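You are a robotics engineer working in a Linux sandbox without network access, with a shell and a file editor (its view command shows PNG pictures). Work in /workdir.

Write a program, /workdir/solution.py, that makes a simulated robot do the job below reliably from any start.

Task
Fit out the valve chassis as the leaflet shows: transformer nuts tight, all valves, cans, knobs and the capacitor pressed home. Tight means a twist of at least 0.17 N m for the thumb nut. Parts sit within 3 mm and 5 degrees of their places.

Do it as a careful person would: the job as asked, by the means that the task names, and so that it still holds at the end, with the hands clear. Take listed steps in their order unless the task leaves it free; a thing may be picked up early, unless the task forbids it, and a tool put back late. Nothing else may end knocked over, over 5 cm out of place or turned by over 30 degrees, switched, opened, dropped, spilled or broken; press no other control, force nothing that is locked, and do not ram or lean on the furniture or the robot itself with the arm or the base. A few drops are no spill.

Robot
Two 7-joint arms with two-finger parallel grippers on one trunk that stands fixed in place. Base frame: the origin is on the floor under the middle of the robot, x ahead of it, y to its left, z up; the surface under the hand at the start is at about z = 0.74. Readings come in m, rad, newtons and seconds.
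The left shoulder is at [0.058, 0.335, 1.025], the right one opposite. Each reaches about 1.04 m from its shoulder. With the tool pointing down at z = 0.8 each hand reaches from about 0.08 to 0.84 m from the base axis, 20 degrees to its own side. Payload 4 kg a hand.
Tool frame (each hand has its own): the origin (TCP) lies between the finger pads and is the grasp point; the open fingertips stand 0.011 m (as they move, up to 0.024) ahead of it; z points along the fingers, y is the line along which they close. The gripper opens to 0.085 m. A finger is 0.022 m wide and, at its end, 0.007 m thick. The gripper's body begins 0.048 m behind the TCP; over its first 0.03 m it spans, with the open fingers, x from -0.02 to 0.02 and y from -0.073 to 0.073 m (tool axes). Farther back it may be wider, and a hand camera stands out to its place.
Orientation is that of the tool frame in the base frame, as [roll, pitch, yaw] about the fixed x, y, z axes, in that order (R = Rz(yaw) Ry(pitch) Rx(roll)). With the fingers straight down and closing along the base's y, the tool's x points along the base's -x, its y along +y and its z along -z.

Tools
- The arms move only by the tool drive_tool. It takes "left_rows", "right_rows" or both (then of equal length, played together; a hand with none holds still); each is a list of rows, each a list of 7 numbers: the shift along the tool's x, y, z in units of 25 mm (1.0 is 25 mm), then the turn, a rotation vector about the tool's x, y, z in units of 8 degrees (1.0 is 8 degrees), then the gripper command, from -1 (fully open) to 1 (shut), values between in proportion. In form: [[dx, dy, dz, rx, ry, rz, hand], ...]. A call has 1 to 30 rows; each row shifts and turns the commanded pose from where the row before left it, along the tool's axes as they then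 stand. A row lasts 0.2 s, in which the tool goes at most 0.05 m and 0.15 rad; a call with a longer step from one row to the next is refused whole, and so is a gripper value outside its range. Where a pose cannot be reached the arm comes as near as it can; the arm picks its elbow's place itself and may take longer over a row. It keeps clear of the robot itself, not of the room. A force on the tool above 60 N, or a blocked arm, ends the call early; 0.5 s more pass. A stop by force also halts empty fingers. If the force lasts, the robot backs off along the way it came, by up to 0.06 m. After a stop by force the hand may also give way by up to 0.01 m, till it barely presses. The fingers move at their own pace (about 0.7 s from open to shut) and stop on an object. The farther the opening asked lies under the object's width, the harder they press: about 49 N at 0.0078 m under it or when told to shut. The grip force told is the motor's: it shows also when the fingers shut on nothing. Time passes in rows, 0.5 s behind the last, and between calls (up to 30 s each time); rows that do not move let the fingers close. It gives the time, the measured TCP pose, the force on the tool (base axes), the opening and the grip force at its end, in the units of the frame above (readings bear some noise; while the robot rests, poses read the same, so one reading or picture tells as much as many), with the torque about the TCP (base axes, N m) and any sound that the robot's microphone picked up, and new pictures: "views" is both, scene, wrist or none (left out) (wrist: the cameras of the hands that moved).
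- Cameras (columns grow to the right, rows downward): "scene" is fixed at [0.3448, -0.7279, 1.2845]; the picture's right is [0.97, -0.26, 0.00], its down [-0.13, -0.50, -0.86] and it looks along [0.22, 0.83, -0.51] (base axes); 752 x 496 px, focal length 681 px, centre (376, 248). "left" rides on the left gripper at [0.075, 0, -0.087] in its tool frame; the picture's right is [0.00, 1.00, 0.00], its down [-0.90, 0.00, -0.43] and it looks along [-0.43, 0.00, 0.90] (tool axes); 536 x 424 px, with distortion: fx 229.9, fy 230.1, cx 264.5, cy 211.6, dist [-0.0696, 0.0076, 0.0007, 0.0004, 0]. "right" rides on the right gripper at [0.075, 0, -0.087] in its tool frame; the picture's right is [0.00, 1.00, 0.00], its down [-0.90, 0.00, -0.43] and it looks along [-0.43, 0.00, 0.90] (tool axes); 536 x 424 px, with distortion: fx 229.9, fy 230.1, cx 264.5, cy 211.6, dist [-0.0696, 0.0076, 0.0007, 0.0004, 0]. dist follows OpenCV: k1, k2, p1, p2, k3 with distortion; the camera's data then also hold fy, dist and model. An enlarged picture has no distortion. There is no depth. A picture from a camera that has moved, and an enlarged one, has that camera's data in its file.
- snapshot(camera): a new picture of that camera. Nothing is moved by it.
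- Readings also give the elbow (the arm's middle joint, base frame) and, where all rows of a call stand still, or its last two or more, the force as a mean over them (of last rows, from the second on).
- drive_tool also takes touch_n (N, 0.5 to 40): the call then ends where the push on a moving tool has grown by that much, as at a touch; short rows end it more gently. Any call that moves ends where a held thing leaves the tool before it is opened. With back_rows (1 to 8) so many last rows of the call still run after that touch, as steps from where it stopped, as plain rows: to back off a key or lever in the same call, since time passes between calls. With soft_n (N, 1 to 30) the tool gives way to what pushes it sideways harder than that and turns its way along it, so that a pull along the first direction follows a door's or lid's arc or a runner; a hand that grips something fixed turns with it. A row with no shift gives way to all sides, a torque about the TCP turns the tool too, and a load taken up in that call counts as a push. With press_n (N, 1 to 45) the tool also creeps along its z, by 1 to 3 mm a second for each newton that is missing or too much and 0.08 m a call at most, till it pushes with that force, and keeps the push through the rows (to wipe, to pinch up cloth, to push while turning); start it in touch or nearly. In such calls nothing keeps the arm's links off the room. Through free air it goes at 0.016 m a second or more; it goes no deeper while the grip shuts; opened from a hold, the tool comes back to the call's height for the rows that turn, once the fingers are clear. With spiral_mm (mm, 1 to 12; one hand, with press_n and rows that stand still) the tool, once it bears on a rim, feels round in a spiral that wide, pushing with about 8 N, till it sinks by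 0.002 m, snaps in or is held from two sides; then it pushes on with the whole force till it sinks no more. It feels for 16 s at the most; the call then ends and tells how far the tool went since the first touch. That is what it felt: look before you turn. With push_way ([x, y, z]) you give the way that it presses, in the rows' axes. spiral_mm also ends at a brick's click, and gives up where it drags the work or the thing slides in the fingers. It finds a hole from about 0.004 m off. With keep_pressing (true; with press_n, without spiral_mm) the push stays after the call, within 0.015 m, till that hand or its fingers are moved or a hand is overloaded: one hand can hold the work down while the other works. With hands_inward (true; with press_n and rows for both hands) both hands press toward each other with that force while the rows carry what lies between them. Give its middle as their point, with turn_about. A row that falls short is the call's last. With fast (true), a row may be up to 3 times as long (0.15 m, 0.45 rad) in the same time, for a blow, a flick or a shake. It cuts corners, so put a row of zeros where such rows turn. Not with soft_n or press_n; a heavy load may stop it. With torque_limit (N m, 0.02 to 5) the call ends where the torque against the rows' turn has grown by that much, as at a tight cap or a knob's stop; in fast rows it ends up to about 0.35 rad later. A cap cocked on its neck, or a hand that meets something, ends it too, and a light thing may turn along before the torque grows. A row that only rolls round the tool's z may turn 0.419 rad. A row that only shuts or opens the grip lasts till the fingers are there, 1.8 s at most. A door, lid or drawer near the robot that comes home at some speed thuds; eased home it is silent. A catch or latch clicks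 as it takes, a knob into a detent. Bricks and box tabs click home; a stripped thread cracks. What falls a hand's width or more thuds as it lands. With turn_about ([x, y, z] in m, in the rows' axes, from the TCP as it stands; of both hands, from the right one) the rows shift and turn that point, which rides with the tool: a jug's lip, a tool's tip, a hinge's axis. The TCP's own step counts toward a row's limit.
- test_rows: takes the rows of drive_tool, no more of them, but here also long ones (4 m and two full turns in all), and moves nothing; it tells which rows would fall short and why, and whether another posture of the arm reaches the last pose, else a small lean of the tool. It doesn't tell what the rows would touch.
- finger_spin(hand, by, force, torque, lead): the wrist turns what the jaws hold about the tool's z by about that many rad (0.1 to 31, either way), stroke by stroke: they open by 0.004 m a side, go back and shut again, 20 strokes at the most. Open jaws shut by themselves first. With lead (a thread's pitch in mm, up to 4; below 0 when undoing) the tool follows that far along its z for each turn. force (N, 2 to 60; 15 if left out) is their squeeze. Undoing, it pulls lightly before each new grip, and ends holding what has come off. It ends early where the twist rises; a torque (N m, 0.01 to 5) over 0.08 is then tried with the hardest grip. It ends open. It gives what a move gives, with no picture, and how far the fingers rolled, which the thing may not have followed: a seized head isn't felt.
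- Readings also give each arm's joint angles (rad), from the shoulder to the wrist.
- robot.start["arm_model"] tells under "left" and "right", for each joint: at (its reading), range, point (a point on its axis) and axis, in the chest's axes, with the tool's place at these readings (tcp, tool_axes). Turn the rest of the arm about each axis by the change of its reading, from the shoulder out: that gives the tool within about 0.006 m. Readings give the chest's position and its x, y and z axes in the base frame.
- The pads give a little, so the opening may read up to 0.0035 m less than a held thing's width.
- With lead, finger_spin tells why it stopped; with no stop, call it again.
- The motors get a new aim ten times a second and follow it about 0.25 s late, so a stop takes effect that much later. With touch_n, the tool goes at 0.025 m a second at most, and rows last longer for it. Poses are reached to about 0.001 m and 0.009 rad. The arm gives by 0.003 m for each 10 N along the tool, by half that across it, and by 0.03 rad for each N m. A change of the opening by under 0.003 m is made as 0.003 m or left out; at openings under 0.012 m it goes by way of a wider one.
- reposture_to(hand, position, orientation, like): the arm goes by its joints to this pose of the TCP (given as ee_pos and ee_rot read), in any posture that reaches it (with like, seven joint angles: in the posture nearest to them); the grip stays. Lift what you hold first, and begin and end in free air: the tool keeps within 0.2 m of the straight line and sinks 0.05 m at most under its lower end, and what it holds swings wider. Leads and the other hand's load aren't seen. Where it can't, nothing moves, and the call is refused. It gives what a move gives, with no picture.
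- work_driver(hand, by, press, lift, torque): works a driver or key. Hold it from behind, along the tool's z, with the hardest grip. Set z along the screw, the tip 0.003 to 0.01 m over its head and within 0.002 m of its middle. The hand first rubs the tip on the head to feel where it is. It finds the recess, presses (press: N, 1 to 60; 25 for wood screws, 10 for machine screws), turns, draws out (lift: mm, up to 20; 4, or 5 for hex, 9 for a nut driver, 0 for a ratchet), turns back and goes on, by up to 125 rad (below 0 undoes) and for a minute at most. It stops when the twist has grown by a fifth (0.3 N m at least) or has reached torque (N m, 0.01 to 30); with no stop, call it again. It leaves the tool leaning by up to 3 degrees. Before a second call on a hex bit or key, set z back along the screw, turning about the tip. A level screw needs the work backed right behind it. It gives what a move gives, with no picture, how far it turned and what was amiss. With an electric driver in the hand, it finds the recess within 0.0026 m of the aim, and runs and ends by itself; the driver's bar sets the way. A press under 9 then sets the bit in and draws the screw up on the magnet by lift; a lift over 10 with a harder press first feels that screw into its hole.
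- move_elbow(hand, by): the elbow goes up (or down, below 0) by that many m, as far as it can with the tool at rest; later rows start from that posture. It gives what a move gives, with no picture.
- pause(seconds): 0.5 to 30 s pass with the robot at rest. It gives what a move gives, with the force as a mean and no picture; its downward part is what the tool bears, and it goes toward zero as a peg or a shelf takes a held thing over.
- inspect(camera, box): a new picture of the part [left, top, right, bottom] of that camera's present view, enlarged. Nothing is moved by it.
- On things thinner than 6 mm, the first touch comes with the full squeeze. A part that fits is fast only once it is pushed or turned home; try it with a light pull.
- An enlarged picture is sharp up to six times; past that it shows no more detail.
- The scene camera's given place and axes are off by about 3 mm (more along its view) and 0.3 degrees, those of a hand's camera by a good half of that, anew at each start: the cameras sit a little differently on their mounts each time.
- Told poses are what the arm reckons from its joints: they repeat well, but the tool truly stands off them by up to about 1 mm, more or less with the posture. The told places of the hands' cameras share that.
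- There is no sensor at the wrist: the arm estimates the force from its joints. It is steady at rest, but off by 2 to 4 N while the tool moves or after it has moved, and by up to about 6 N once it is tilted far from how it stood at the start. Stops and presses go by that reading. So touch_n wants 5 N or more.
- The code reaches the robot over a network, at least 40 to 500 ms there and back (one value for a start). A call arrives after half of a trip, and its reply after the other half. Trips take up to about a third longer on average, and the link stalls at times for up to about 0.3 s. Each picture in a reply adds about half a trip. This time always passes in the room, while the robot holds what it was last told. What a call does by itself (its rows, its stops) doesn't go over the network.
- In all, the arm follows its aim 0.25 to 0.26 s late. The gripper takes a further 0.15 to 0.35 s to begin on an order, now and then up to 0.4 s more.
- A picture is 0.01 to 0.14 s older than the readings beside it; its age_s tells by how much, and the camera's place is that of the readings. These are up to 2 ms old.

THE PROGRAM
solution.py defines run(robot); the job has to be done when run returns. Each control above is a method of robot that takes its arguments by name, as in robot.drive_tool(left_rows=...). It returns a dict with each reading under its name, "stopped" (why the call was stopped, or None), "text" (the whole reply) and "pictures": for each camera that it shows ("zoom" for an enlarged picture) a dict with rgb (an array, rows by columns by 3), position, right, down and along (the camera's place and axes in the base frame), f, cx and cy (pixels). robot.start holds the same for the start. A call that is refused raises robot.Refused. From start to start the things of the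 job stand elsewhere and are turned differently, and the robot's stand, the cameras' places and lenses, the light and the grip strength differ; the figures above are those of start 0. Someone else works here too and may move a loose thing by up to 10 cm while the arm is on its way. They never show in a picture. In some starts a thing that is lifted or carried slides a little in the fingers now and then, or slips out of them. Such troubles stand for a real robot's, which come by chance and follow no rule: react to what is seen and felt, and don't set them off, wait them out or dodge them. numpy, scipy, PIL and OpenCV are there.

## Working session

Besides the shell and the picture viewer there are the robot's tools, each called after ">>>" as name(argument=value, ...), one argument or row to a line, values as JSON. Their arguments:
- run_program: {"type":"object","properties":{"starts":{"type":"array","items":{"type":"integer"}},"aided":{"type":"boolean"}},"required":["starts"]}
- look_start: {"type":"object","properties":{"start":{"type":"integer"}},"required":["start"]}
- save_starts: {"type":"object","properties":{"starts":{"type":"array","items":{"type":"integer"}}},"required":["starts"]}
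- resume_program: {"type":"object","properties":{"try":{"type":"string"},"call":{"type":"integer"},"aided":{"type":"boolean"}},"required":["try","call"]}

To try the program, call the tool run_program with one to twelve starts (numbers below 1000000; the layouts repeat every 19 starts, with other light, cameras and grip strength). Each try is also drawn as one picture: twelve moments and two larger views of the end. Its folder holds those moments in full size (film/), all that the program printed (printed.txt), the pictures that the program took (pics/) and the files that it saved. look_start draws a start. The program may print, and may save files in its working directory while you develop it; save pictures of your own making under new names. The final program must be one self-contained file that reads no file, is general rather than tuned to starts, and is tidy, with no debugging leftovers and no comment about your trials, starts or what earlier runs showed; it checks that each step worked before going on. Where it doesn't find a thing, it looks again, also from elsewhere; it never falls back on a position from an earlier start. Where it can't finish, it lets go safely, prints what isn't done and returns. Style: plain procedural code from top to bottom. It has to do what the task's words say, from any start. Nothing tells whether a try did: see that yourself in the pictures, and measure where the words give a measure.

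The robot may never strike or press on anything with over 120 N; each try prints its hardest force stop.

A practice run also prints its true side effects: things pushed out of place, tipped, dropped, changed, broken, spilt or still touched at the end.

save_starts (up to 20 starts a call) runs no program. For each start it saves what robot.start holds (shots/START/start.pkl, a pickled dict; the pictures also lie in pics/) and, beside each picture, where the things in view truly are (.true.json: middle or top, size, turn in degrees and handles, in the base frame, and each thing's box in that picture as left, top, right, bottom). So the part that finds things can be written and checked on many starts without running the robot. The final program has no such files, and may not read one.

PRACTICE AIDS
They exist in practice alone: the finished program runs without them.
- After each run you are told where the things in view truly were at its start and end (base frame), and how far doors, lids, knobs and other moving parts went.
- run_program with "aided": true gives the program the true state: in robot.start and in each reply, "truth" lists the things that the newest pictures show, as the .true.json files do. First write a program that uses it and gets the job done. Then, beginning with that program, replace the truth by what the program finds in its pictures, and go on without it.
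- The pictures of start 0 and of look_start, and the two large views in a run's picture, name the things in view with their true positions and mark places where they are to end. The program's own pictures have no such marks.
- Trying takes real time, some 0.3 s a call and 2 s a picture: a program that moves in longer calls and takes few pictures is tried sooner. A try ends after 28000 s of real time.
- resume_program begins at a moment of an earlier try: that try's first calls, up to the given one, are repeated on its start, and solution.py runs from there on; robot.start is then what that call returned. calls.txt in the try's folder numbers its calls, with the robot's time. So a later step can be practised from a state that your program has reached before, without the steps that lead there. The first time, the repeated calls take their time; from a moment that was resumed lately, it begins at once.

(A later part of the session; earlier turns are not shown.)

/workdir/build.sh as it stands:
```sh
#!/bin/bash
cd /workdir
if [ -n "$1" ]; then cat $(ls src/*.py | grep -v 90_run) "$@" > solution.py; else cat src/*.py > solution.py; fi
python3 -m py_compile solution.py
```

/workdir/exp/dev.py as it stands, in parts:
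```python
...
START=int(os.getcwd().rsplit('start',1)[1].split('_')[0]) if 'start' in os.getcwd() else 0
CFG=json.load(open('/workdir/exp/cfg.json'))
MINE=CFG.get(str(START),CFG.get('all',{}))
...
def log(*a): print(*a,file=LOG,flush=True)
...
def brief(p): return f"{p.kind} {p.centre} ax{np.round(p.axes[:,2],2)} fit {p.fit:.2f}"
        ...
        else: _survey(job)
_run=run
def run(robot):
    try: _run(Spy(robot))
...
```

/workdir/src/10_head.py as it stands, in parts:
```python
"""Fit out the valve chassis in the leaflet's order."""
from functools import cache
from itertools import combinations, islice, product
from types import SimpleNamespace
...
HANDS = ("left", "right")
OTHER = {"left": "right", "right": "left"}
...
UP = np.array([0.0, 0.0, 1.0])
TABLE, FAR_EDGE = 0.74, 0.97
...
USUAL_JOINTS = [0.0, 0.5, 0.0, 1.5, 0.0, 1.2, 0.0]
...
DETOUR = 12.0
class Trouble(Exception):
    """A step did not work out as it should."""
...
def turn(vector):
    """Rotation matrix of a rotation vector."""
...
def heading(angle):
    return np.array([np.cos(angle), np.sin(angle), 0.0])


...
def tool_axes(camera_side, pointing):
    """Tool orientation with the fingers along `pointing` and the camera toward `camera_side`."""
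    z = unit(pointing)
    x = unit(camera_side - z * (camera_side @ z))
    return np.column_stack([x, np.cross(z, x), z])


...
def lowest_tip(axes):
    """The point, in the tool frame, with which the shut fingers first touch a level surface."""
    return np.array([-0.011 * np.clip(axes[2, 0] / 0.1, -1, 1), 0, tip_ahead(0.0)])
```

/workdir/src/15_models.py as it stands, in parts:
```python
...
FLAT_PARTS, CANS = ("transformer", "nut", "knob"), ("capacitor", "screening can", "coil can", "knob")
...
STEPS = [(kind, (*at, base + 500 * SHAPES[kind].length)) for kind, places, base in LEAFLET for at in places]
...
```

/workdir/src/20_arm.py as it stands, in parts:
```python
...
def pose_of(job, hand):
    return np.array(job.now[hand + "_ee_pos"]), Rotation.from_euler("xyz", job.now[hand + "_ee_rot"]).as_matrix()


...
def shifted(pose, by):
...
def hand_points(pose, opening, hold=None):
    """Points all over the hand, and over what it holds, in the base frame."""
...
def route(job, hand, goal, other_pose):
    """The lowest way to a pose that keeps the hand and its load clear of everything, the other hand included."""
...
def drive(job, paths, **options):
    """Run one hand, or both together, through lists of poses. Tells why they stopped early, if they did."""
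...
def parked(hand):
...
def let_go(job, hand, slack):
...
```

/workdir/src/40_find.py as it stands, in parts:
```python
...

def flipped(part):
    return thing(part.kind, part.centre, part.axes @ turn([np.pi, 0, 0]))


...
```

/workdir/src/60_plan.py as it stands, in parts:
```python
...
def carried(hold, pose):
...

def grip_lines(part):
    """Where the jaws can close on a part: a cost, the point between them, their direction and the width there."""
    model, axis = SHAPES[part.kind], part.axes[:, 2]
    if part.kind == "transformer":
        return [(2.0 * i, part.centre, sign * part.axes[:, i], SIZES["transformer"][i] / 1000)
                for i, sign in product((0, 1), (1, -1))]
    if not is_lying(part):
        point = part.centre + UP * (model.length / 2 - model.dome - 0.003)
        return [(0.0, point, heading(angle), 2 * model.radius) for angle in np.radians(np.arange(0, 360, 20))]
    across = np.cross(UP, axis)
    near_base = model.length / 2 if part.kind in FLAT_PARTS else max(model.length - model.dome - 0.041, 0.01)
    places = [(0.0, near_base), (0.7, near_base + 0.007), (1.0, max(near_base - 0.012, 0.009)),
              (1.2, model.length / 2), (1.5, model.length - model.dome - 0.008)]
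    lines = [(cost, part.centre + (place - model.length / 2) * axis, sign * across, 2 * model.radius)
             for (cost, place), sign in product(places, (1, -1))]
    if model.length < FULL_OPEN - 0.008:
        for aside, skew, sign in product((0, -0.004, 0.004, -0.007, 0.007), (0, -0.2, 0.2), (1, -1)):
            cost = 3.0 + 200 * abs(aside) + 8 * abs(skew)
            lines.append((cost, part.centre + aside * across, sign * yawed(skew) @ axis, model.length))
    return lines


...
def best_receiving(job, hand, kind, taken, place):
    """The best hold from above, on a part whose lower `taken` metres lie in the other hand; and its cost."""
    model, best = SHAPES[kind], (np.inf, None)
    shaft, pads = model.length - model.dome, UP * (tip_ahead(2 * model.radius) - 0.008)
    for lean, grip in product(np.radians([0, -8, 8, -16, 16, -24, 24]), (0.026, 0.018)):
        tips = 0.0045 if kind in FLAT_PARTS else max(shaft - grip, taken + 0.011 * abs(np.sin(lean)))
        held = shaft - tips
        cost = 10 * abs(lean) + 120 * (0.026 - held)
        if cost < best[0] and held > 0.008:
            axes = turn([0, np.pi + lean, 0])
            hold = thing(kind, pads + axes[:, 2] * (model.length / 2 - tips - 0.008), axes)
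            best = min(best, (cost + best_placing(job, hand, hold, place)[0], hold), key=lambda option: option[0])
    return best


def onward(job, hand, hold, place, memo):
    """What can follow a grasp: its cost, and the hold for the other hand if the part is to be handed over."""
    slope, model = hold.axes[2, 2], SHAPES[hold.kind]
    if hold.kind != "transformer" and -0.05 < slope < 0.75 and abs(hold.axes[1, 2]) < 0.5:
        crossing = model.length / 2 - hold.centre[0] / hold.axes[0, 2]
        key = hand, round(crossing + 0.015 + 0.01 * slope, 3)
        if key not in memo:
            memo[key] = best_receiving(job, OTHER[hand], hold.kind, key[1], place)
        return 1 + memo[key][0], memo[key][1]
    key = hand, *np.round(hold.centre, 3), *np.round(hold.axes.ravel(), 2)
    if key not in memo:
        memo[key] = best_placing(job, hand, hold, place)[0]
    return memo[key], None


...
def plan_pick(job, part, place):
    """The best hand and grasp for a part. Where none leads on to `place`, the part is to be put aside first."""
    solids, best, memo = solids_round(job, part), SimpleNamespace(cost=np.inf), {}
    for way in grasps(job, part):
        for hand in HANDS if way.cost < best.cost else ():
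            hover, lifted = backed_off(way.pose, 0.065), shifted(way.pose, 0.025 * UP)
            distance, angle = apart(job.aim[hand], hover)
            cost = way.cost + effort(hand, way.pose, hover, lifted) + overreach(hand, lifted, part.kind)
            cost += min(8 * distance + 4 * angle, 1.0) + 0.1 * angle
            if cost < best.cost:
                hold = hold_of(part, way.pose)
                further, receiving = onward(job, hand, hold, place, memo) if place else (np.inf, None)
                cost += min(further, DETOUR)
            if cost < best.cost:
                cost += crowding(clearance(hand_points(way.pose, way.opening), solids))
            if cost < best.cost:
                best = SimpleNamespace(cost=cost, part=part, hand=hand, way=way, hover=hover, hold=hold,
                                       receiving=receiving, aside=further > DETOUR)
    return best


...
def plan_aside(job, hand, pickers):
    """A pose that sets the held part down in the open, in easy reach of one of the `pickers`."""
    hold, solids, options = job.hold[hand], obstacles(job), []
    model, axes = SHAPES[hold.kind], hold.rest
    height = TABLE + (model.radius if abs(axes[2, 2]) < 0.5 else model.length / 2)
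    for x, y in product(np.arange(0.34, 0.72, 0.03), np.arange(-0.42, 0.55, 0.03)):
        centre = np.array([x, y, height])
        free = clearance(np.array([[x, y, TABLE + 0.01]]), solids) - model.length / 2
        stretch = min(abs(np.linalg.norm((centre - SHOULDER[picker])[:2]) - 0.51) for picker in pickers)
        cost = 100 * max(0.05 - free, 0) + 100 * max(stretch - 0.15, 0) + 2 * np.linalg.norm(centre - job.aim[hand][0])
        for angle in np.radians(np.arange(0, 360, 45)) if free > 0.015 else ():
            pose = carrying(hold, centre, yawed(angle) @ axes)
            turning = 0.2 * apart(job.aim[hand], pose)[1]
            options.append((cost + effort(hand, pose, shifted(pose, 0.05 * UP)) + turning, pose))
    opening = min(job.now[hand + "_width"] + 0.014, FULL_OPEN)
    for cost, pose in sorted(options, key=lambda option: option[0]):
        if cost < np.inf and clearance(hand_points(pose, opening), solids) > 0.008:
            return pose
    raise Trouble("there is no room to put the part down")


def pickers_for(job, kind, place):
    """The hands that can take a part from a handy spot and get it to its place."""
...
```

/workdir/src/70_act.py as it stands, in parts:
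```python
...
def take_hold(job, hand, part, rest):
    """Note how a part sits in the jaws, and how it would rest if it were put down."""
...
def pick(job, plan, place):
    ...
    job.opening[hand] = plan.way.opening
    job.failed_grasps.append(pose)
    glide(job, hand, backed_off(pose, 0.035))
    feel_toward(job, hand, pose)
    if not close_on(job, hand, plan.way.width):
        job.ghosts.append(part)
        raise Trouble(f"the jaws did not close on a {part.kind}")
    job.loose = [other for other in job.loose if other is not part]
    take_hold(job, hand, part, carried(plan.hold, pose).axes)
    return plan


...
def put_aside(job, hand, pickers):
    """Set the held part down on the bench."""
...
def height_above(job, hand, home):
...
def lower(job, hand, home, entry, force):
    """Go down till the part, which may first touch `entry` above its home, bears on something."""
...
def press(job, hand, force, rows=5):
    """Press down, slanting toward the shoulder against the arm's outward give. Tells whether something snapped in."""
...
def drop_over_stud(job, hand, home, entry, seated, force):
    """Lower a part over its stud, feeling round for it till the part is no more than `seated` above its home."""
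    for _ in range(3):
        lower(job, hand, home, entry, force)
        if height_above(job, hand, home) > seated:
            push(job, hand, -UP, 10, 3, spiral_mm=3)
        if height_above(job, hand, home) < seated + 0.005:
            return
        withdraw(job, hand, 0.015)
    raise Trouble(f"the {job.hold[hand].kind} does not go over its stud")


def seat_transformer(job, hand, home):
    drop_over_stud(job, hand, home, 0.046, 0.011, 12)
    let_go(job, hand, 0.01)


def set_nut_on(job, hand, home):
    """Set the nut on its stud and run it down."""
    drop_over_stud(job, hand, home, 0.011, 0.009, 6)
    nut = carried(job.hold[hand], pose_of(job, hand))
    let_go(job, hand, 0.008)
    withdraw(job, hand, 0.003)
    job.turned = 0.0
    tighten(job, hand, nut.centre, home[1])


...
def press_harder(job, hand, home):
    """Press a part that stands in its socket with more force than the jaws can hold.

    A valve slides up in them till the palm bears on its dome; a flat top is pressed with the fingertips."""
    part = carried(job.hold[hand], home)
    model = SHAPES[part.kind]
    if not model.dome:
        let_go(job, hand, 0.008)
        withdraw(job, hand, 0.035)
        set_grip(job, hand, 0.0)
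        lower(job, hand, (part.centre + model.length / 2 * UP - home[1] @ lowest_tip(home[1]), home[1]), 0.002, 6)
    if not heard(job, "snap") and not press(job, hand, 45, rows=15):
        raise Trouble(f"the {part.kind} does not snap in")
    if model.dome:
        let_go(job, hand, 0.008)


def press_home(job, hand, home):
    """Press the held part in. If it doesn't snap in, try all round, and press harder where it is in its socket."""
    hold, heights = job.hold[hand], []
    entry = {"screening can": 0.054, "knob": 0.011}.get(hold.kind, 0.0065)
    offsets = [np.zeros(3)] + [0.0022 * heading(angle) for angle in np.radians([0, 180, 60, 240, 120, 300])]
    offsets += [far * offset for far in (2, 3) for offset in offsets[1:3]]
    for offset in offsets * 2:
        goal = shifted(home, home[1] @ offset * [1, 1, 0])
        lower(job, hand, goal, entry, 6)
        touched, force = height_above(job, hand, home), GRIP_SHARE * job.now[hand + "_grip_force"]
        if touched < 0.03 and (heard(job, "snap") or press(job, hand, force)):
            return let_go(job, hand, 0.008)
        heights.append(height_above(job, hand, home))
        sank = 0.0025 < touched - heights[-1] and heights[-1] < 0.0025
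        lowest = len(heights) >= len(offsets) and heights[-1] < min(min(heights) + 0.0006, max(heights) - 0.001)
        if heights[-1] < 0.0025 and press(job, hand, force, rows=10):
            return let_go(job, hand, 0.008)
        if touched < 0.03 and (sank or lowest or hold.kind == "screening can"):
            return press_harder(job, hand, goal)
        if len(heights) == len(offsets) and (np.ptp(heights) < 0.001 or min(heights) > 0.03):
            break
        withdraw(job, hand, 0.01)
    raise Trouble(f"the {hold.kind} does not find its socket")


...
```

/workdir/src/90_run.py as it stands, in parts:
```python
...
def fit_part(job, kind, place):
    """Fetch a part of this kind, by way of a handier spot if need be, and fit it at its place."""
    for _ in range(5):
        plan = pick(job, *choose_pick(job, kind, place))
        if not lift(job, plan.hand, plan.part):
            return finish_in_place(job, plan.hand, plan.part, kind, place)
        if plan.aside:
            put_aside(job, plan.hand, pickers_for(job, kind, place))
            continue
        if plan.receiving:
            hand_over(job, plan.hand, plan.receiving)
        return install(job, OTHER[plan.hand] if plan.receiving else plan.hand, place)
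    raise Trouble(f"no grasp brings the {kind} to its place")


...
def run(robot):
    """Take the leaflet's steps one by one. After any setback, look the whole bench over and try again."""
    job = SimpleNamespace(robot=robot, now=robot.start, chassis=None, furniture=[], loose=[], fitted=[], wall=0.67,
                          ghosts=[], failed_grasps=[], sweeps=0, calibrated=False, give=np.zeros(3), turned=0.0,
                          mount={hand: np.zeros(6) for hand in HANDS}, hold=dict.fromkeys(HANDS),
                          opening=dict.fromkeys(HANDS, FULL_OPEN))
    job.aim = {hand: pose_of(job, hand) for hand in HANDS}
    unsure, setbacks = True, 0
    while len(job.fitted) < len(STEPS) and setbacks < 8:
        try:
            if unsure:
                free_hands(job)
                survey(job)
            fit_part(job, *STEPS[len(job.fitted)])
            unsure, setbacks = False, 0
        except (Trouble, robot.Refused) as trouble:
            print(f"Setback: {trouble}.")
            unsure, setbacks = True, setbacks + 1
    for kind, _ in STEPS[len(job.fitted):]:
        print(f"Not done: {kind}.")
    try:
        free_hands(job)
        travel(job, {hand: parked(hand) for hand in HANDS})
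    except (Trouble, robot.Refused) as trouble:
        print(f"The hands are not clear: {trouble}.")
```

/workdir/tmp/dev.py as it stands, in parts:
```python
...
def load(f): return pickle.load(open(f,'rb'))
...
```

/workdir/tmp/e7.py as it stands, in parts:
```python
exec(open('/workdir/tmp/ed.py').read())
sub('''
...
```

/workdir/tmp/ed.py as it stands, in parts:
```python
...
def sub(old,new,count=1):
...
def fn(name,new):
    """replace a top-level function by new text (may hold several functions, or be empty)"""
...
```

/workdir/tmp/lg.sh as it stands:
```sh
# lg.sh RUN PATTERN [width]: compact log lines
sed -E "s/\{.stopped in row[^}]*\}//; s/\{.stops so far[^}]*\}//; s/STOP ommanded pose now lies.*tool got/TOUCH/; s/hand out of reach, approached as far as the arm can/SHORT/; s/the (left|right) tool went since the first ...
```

```bash
cd /workdir && bash tmp/lg.sh 023_start105 '^(31[2-9]|32[0-3]) ' 200; sed -n '316,321p' runs/023_start105/calls.txt | cut -c1-250; grep -c 'untangle repos' runs/02*/log.txt | tr '\n' ' '
```

```text
312 980.7 hand_over>travel 15 L [.5514 -.0451 .8735] F[-2.7, 2.3, -1.0] w.0545 g.1 
313 983.4 hand_over>feel_toward 10 {touch_n: 10} L [.551 -.0805 .8382] F[-1.0, 1.1, -1.3] w.0545 g.0 
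314 984.8 hand_over>close_on>set_grip 1 L [.5512 -.0806 .8387] F[-2.8, .8, 1.4] w.0251 g46.8 
315 986.0 hand_over>let_go>set_grip 1 R [.55 -.1169 .8215] F[2.9, -2.4, 1.4] w.0446 g.2 
316 987.1 hand_over 2 R [.5496 -.1589 .8637] F[1.2, -2.2, .8] w.0446 g.0 
317 991.3 travel>untangle 17 R [.4401 -.4607 .9997] F[-.5, -1.1, 2.7] w.0446 g.0 
318 994.1 free_hands>put_aside>travel 7 L [.5816 .0007 .825] F[-2.6, -.5, -1.6] w.0251 g46.6 R [.4399 -.4601 .9796] F[1.3, -1.8, 1.7] w.0446 g.0 
319 996.5 free_hands>put_aside 9 {touch_n: 7} L [.5807 -.0001 .7974] F[-.7, 1.2, 1.2] w.0251 g46.7 TOUCH 
320 997.7 free_hands>put_aside>let_go>set_grip 1 L [.5808 -.0001 .7974] F[-.6, 1.1, 1.0] w.0389 g.1 
321 999.2 free_hands>put_aside>withdraw 4 L [.5801 .0005 .8478] F[-.9, 1.1, -1.1] w.0389 g.0 
322 1002.4 survey>sweep>travel 12 L [.4308 .4793 1.0109] F[-1.3, -.6, -1.6] w.0601 g.0 R [.4314 -.1251 1.0094] F[.3, -.9, 1.1] w.0604 g.1 
323 survey>sweep>look PIC left
316 987.1 s drive_tool
317 991.3 s drive_tool
318 994.1 s drive_tool
319 996.5 s drive_tool
320 997.7 s drive_tool
321 999.2 s drive_tool
runs/020_start60/log.txt:0 runs/020_start61/log.txt:0 runs/020_start63/log.txt:1 runs/020_start73/log.txt:0 runs/021_start57/log.txt:1 runs/021_start58/log.txt:1 runs/021_start62/log.txt:0 runs/021_start64/log.txt:1 runs/022_start103/log.txt:0 runs/022_start109/log.txt:0 runs/022_start110/log.txt:0 runs/022_start112/log.txt:0 runs/023_start100/log.txt:0 runs/023_start102/log.txt:1 runs/023_start104/log.txt:0 runs/023_start105/log.txt:1 runs/023_start106/log.txt:0 runs/023_start116/log.txt:1 runs/023_start95/log.txt:0 runs/023_start96/log.txt:0 
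```

```bash
cd /workdir && cp -r src tmp/src_run023 && cat tmp/ed.py && cat > tmp/e1.py <<'E'
exec(open('/workdir/tmp/ed.py').read())
sub('from functools import cache\n','from contextlib import suppress\nfrom functools import cache\n')
fn('untangle','''def tangled(job, hand):
    swivel, tilt, twist = job.now[hand + "_joint angles"][:3]
    return tilt < 0 or max(abs(swivel), abs(twist)) > 1.7


def untangle(job, hand):
    """Bring an arm whose shoulder has swung over back to its usual posture, with the elbow up."""
    if tangled(job, hand):
        drive(job, {hand: route(job, hand, shifted(parked(hand), 0.02 * UP), job.aim[OTHER[hand]])})
    if tangled(job, hand):
        with suppress(job.robot.Refused):
            job.now = job.robot.reposture_to(hand=hand, position=job.now[hand + "_ee_pos"],
                                             orientation=job.now[hand + "_ee_rot"], like=USUAL_JOINTS)
            job.aim[hand] = pose_of(job, hand)
''')
sub('''        if height_above(job, hand, home) < seated + 0.005:''','''        if height_above(job, hand, home) < seated + 0.002:''')
sub('drop_over_stud(job, hand, home, 0.011, 0.009, 6)','drop_over_stud(job, hand, home, 0.011, 0.0072, 6)')
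sub('drop_over_stud(job, hand, home, 0.046, 0.011, 12)','drop_over_stud(job, hand, home, 0.046, 0.012, 12)')
sub('''        lower(job, hand, (part.centre + model.length / 2 * UP - home[1] @ lowest_tip(home[1]), home[1]), 0.002, 6)
''','''        on_top = part.centre + model.length / 2 * UP - home[1] @ lowest_tip(home[1]), home[1]
        lower(job, hand, on_top, 0.002, 6)
        if height_above(job, hand, on_top) < -0.004:
            raise Trouble(f"the {part.kind} did not stay in its socket")
''')
sub('''        sank = 0.0025 < touched - heights[-1] and heights[-1] < 0.0025
        lowest = len(heights) >= len(offsets) and heights[-1] < min(min(heights) + 0.0006, max(heights) - 0.001)
        if heights[-1] < 0.0025 and press(job, hand, force, rows=10):
            return let_go(job, hand, 0.008)
        if touched < 0.03 and (sank or lowest or hold.kind == "screening can"):
            return press_harder(job, hand, goal)
''','''        sank = heights[-1] < max(0.001, min(max(touched, *heights[-3:]) - 0.0023, 0.008))
        lowest = len(heights) >= len(offsets) and heights[-1] < min(min(heights) + 0.0006, max(heights) - 0.001)
        if touched < 0.03 and (sank or lowest or hold.kind == "screening can"):
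            return let_go(job, hand, 0.008) if press(job, hand, force, rows=10) else press_harder(job, hand, goal)
''')
sub('setbacks < 8','setbacks < 12')
# tumbling
sub('''def flipped(part):''','''def capsized(part):
    return part.kind in FLAT_PARTS and part.axes[2, 2] < 0.5


def flipped(part):''')
sub('''def grip_lines(part):''','''def tipped(hold):
    """How a held part stands when the tool leans as far as it may toward righting it."""
    leaning = [tool_axes(heading(0), -UP) @ turn([0, lean, 0]) @ hold.axes for lean in (-np.pi / 4, np.pi / 4)]
    return max(leaning, key=lambda axes: axes[2, 2])


def grip_lines(part):''')
sub('''        tips = 0.0045 if kind in FLAT_PARTS else max(shaft - grip, taken + 0.011 * abs(np.sin(lean)))''','''        tips = max(shaft - grip, taken + 0.011 * abs(np.sin(lean)))''')
sub('''    if hold.kind != "transformer" and -0.05 < slope < 0.75''','''    if hold.kind not in FLAT_PARTS and -0.05 < slope < 0.75''')
sub('''                cost += min(further, DETOUR)
''','''                cost += min(further, DETOUR) + (5 - 5 * tipped(hold)[2, 2] if capsized(part) else 0)
''')
sub('''    height = TABLE + (model.radius if abs(axes[2, 2]) < 0.5 else model.length / 2)
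''','''    height = TABLE + model.radius * np.hypot(*axes[:2, 2]) + model.length / 2 * abs(axes[2, 2])
''')
sub('''    take_hold(job, hand, part, carried(plan.hold, pose).axes)
''','''    take_hold(job, hand, part, tipped(plan.hold) if capsized(part) else carried(plan.hold, pose).axes)
''')
sub('''            put_aside(job, plan.hand, pickers_for(job, kind, place))
            continue
''','''            put_aside(job, plan.hand, pickers_for(job, kind, place))
            if capsized(plan.part):
                raise Trouble(f"the {plan.part.kind} had to be tipped over")
            continue
''')
E
python3 tmp/e1.py && grep -n "def tipped" -A5 src/60_plan.py
```

```text
import re,glob
def sub(old,new,count=1):
    hits=[f for f in sorted(glob.glob('/workdir/src/*.py')) if old in open(f).read()]
    assert len(hits)==1,(old,hits)
    s=open(hits[0]).read();assert count==0 or s.count(old)==count,(old,s.count(old));open(hits[0],'w').write(s.replace(old,new))
def fn(name,new):
    """replace a top-level function by new text (may hold several functions, or be empty)"""
    hits=[f for f in sorted(glob.glob('/workdir/src/*.py')) if re.search(rf'^def {name}\(',open(f).read(),re.M)]
    assert len(hits)==1,(name,hits)
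    s=open(hits[0]).read();m=re.search(rf'^def {name}\(.*?(?=\n\n\n|\n\Z|\Z)',s,re.M|re.S)
    s=s[:m.start()]+new.strip('\n')+s[m.end():] if new.strip() else s[:m.start()].rstrip('\n')+s[m.end():]
    open(hits[0],'w').write(s)
26:def tipped(hold):
27-    """How a held part stands when the tool leans as far as it may toward righting it."""
28-    leaning = [tool_axes(heading(0), -UP) @ turn([0, lean, 0]) @ hold.axes for lean in (-np.pi / 4, np.pi / 4)]
29-    return max(leaning, key=lambda axes: axes[2, 2])
30-
31-
```

```bash
cd /workdir && python3 - <<'E'
exec(open('/workdir/tmp/ed.py').read())
sub("- 0.0023, 0.008))","- 0.0023, 0.011))")
s=open('exp/dev.py').read()
s=s.replace("_run=run\n","""if MINE.get('capsize'):
    _fp=fit_part;TODO=dict(MINE['capsize']);_bs=base_shows
    def fit_part(job,kind,place):
        global base_shows
        if TODO.get(kind):
            TODO[kind]-=1;parts=[p for p in job.loose if p.kind==kind];p=next((p for p in parts if capsized(p)),parts[0]);p.axes=flipped(p).axes;log('--- CAPSIZING',brief(p))
            job.loose=[q for q in job.loose if q.kind!=kind or q is p];base_shows=lambda *a:not _bs(*a)
        elif kind in TODO and any(capsized(p) for p in job.loose if p.kind==kind): job.loose=[q for q in job.loose if q.kind!=kind or capsized(q)]
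        try: _fp(job,kind,place)
        finally: base_shows=_bs
_run=run
""")
open('exp/dev.py','w').write(s)
E
./build.sh && cat tmp/dev.py | head -30 && cat > tmp/t_tip.py <<'E'
exec(open('/workdir/tmp/dev.py').read())
import pickle,time
d=pickle.load(open('/workdir/runs/023_start104/state264.pkl','rb'));job=SimpleNamespace(**d)
job.now={h+'_width':.03 for h in HANDS}
nut=[p for p in job.loose if p.kind=='nut'][0]
for kind,axes,z in (('nut',nut.axes,nut.centre[2]),('knob',nut.axes,nut.centre[2]),('knob',turn([np.pi,0,0]),TABLE+.0085)):
    nut.kind=kind;nut.axes=axes;nut.centre[2]=z;t=time.time()
    place=STEPS[2 if kind=='nut' else 16][1]
    plan=plan_pick(job,nut,place);print(kind,nut.centre,nut.axes[:,2],'cost',plan.cost,plan.hand,plan.aside,'tool z',plan.way.pose[1][:,2],'tipped',tipped(plan.hold)[:,2],time.time()-t)
    job.hold[plan.hand]=plan.hold;plan.hold.rest=tipped(plan.hold);job.aim[plan.hand]=plan.way.pose
    pose=plan_aside(job,plan.hand,pickers_for(job,kind,place));print('  aside',pose[0],pose[1][:,2],'lowest',hand_points(pose,.026)[:,2].min()-TABLE, carried(plan.hold,pose).centre);job.hold[plan.hand]=None
E
python3 tmp/t_tip.py
```

```text
import sys,pickle,glob,time
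import numpy as np
for f in sorted(glob.glob('/workdir/src/*.py')): exec(compile(open(f).read(),f,'exec'))
np.set_printoptions(suppress=True,linewidth=200,precision=4)
def load(f): return pickle.load(open(f,'rb'))
def survey_views(i):
    d=load(f'/workdir/data/survey{i}.pkl')
    return [make_view(p,p['hand'],np.zeros(6)) for p in d['pics']],d['truth']
def unfeat(F):
    F=F[...,:3]+np.array([10*(80-140)/368,10*(118-140)/368,np.log(368)])
    tot=np.exp(F[...,2]);a=F[...,0]*tot/10;b=F[...,1]*tot/10;g=(tot-30-a-b)/3
    return np.clip(np.stack([g+a,g,g+b],-1),0,255).astype(np.uint8)
def show(im,f='/workdir/tmp/m.png'): cv2.imwrite(f,np.ascontiguousarray(im[:,:,::-1]))
def grid(L,n):
    h=max(a.shape[0] for a in L);w=max(a.shape[1] for a in L);o=np.zeros((h*((len(L)+n-1)//n),w*n,3),np.uint8)
    for i,a in enumerate(L): o[i//n*h:i//n*h+a.shape[0],i%n*w:i%n*w+a.shape[1]]=a
    return o
cv2.setNumThreads(1)
np.set_printoptions(legacy='1.25')
def pic(run,n,mount):
    p=load(f'/workdir/runs/{run}/pic{n:03d}.pkl');return make_view(p,p['hand'],mount[p['hand']])
def state_at(run,n,kind='state'):
    f=max(f for f in glob.glob(f'/workdir/runs/{run}/{kind}*.pkl') if int(f[-7:-4])<=n);return SimpleNamespace(**load(f))
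nut [0.6282 0.2949 0.7528] [-0.9969  0.0785  0.    ] cost 15.99904385523015 left True tool z [-0.0163 -0.2073 -0.9781] tipped [-0.7071 -0.      0.7071] 0.7835264205932617
  aside [0.46   0.343  0.7667] [-0.     -0.7071 -0.7071] lowest 0.0018963655519497191 [0.46   0.33   0.7536]
knob [0.6282 0.2949 0.7528] [-0.9969  0.0785  0.    ] cost 15.484466094067262 left True tool z [-0.0163 -0.2073 -0.9781] tipped [-0.7071 -0.      0.7071] 0.836815595626831
  aside [0.46   0.343  0.7681] [-0.     -0.7071 -0.7071] lowest 0.0033105791143227536 [0.46   0.33   0.7551]
knob [0.6282 0.2949 0.7485] [ 0. -0. -1.] cost 20.330702043701343 left True tool z [ 0.2418 -0.6645 -0.7071] tipped [-1. -0. -0.] 0.4118659496307373
  aside [0.43   0.3122 0.7651] [ 0.      0.7071 -0.7071] lowest 0.0003178489239562543 [0.43   0.33   0.7528]
```

```bash
cd /workdir && python3 - <<'E'
exec(open('/workdir/tmp/ed.py').read())
sub("(5 - 5 * tipped(hold)[2, 2] if capsized(part) else 0)","(10 - 10 * tipped(hold)[2, 2] if capsized(part) else 0)")
import json
json.dump({"all":{},"117":{"steps":[0,1,16,17],"capsize":{"nut":1,"knob":1}},"118":{"steps":[16,17],"capsize":{"knob":2}},"119":{"steps":[3,4,5,8,11,14,16],"weak":0.4},"120":{"steps":[0,1,2,16,17],"drops":1},"121":{"steps":[0,1,2,16,17],"drops":1}},open('exp/cfg.json','w'))
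E
python3 tmp/t_tip.py; cat tmp/mockrun.sh; ./build.sh src/90_run.py exp/dev.py; (bash tmp/mockrun.sh 117 2>&1 | tail -8 | cut -c1-200)
```

```text
nut [0.6282 0.2949 0.7528] [-0.9969  0.0785  0.    ] cost 17.463509949297414 left True tool z [-0.0163 -0.2073 -0.9781] tipped [-0.7071 -0.      0.7071] 0.8202681541442871
  aside [0.46   0.343  0.7667] [-0.     -0.7071 -0.7071] lowest 0.0018963655519497191 [0.46   0.33   0.7536]
knob [0.6282 0.2949 0.7528] [-0.9969  0.0785  0.    ] cost 16.948932188134524 left True tool z [-0.0163 -0.2073 -0.9781] tipped [-0.7071 -0.      0.7071] 0.7619295120239258
  aside [0.46   0.343  0.7681] [-0.     -0.7071 -0.7071] lowest 0.0033105791143227536 [0.46   0.33   0.7551]
knob [0.6282 0.2949 0.7485] [ 0. -0. -1.] cost 25.330702043701343 left True tool z [ 0.2418 -0.6645 -0.7071] tipped [-1. -0. -0.] 0.37682485580444336
  aside [0.43   0.3122 0.7651] [ 0.      0.7071 -0.7071] lowest 0.0003178489239562543 [0.43   0.33   0.7528]
# run the built solution.py (with harness) on the mock, full perception
mkdir -p /tmp/mk_start$1; cd /tmp/mk_start$1; rm -f *; OMP_NUM_THREADS=1 python3 - <<PY
import sys,runpy;sys.argv=['x','-p']
exec(open('/workdir/tmp/mock.py').read())
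m=Mock($1%19);runpy.run_path('/workdir/solution.py')['run'](m);print($1,'done',len(m.done),'t',round(m.t),'cpu',round(m.cput))
PY
grep -E "TROUBLE|END" log.txt | head
Setback: the knob had to be tipped over.
Setback: the knob had to be tipped over.
117 done 4 t 486 cpu 163
!!! TROUBLE the nut had to be tipped over
!!! TROUBLE the nut had to be tipped over
!!! TROUBLE the knob had to be tipped over
!!! TROUBLE the knob had to be tipped over
END real 169
```

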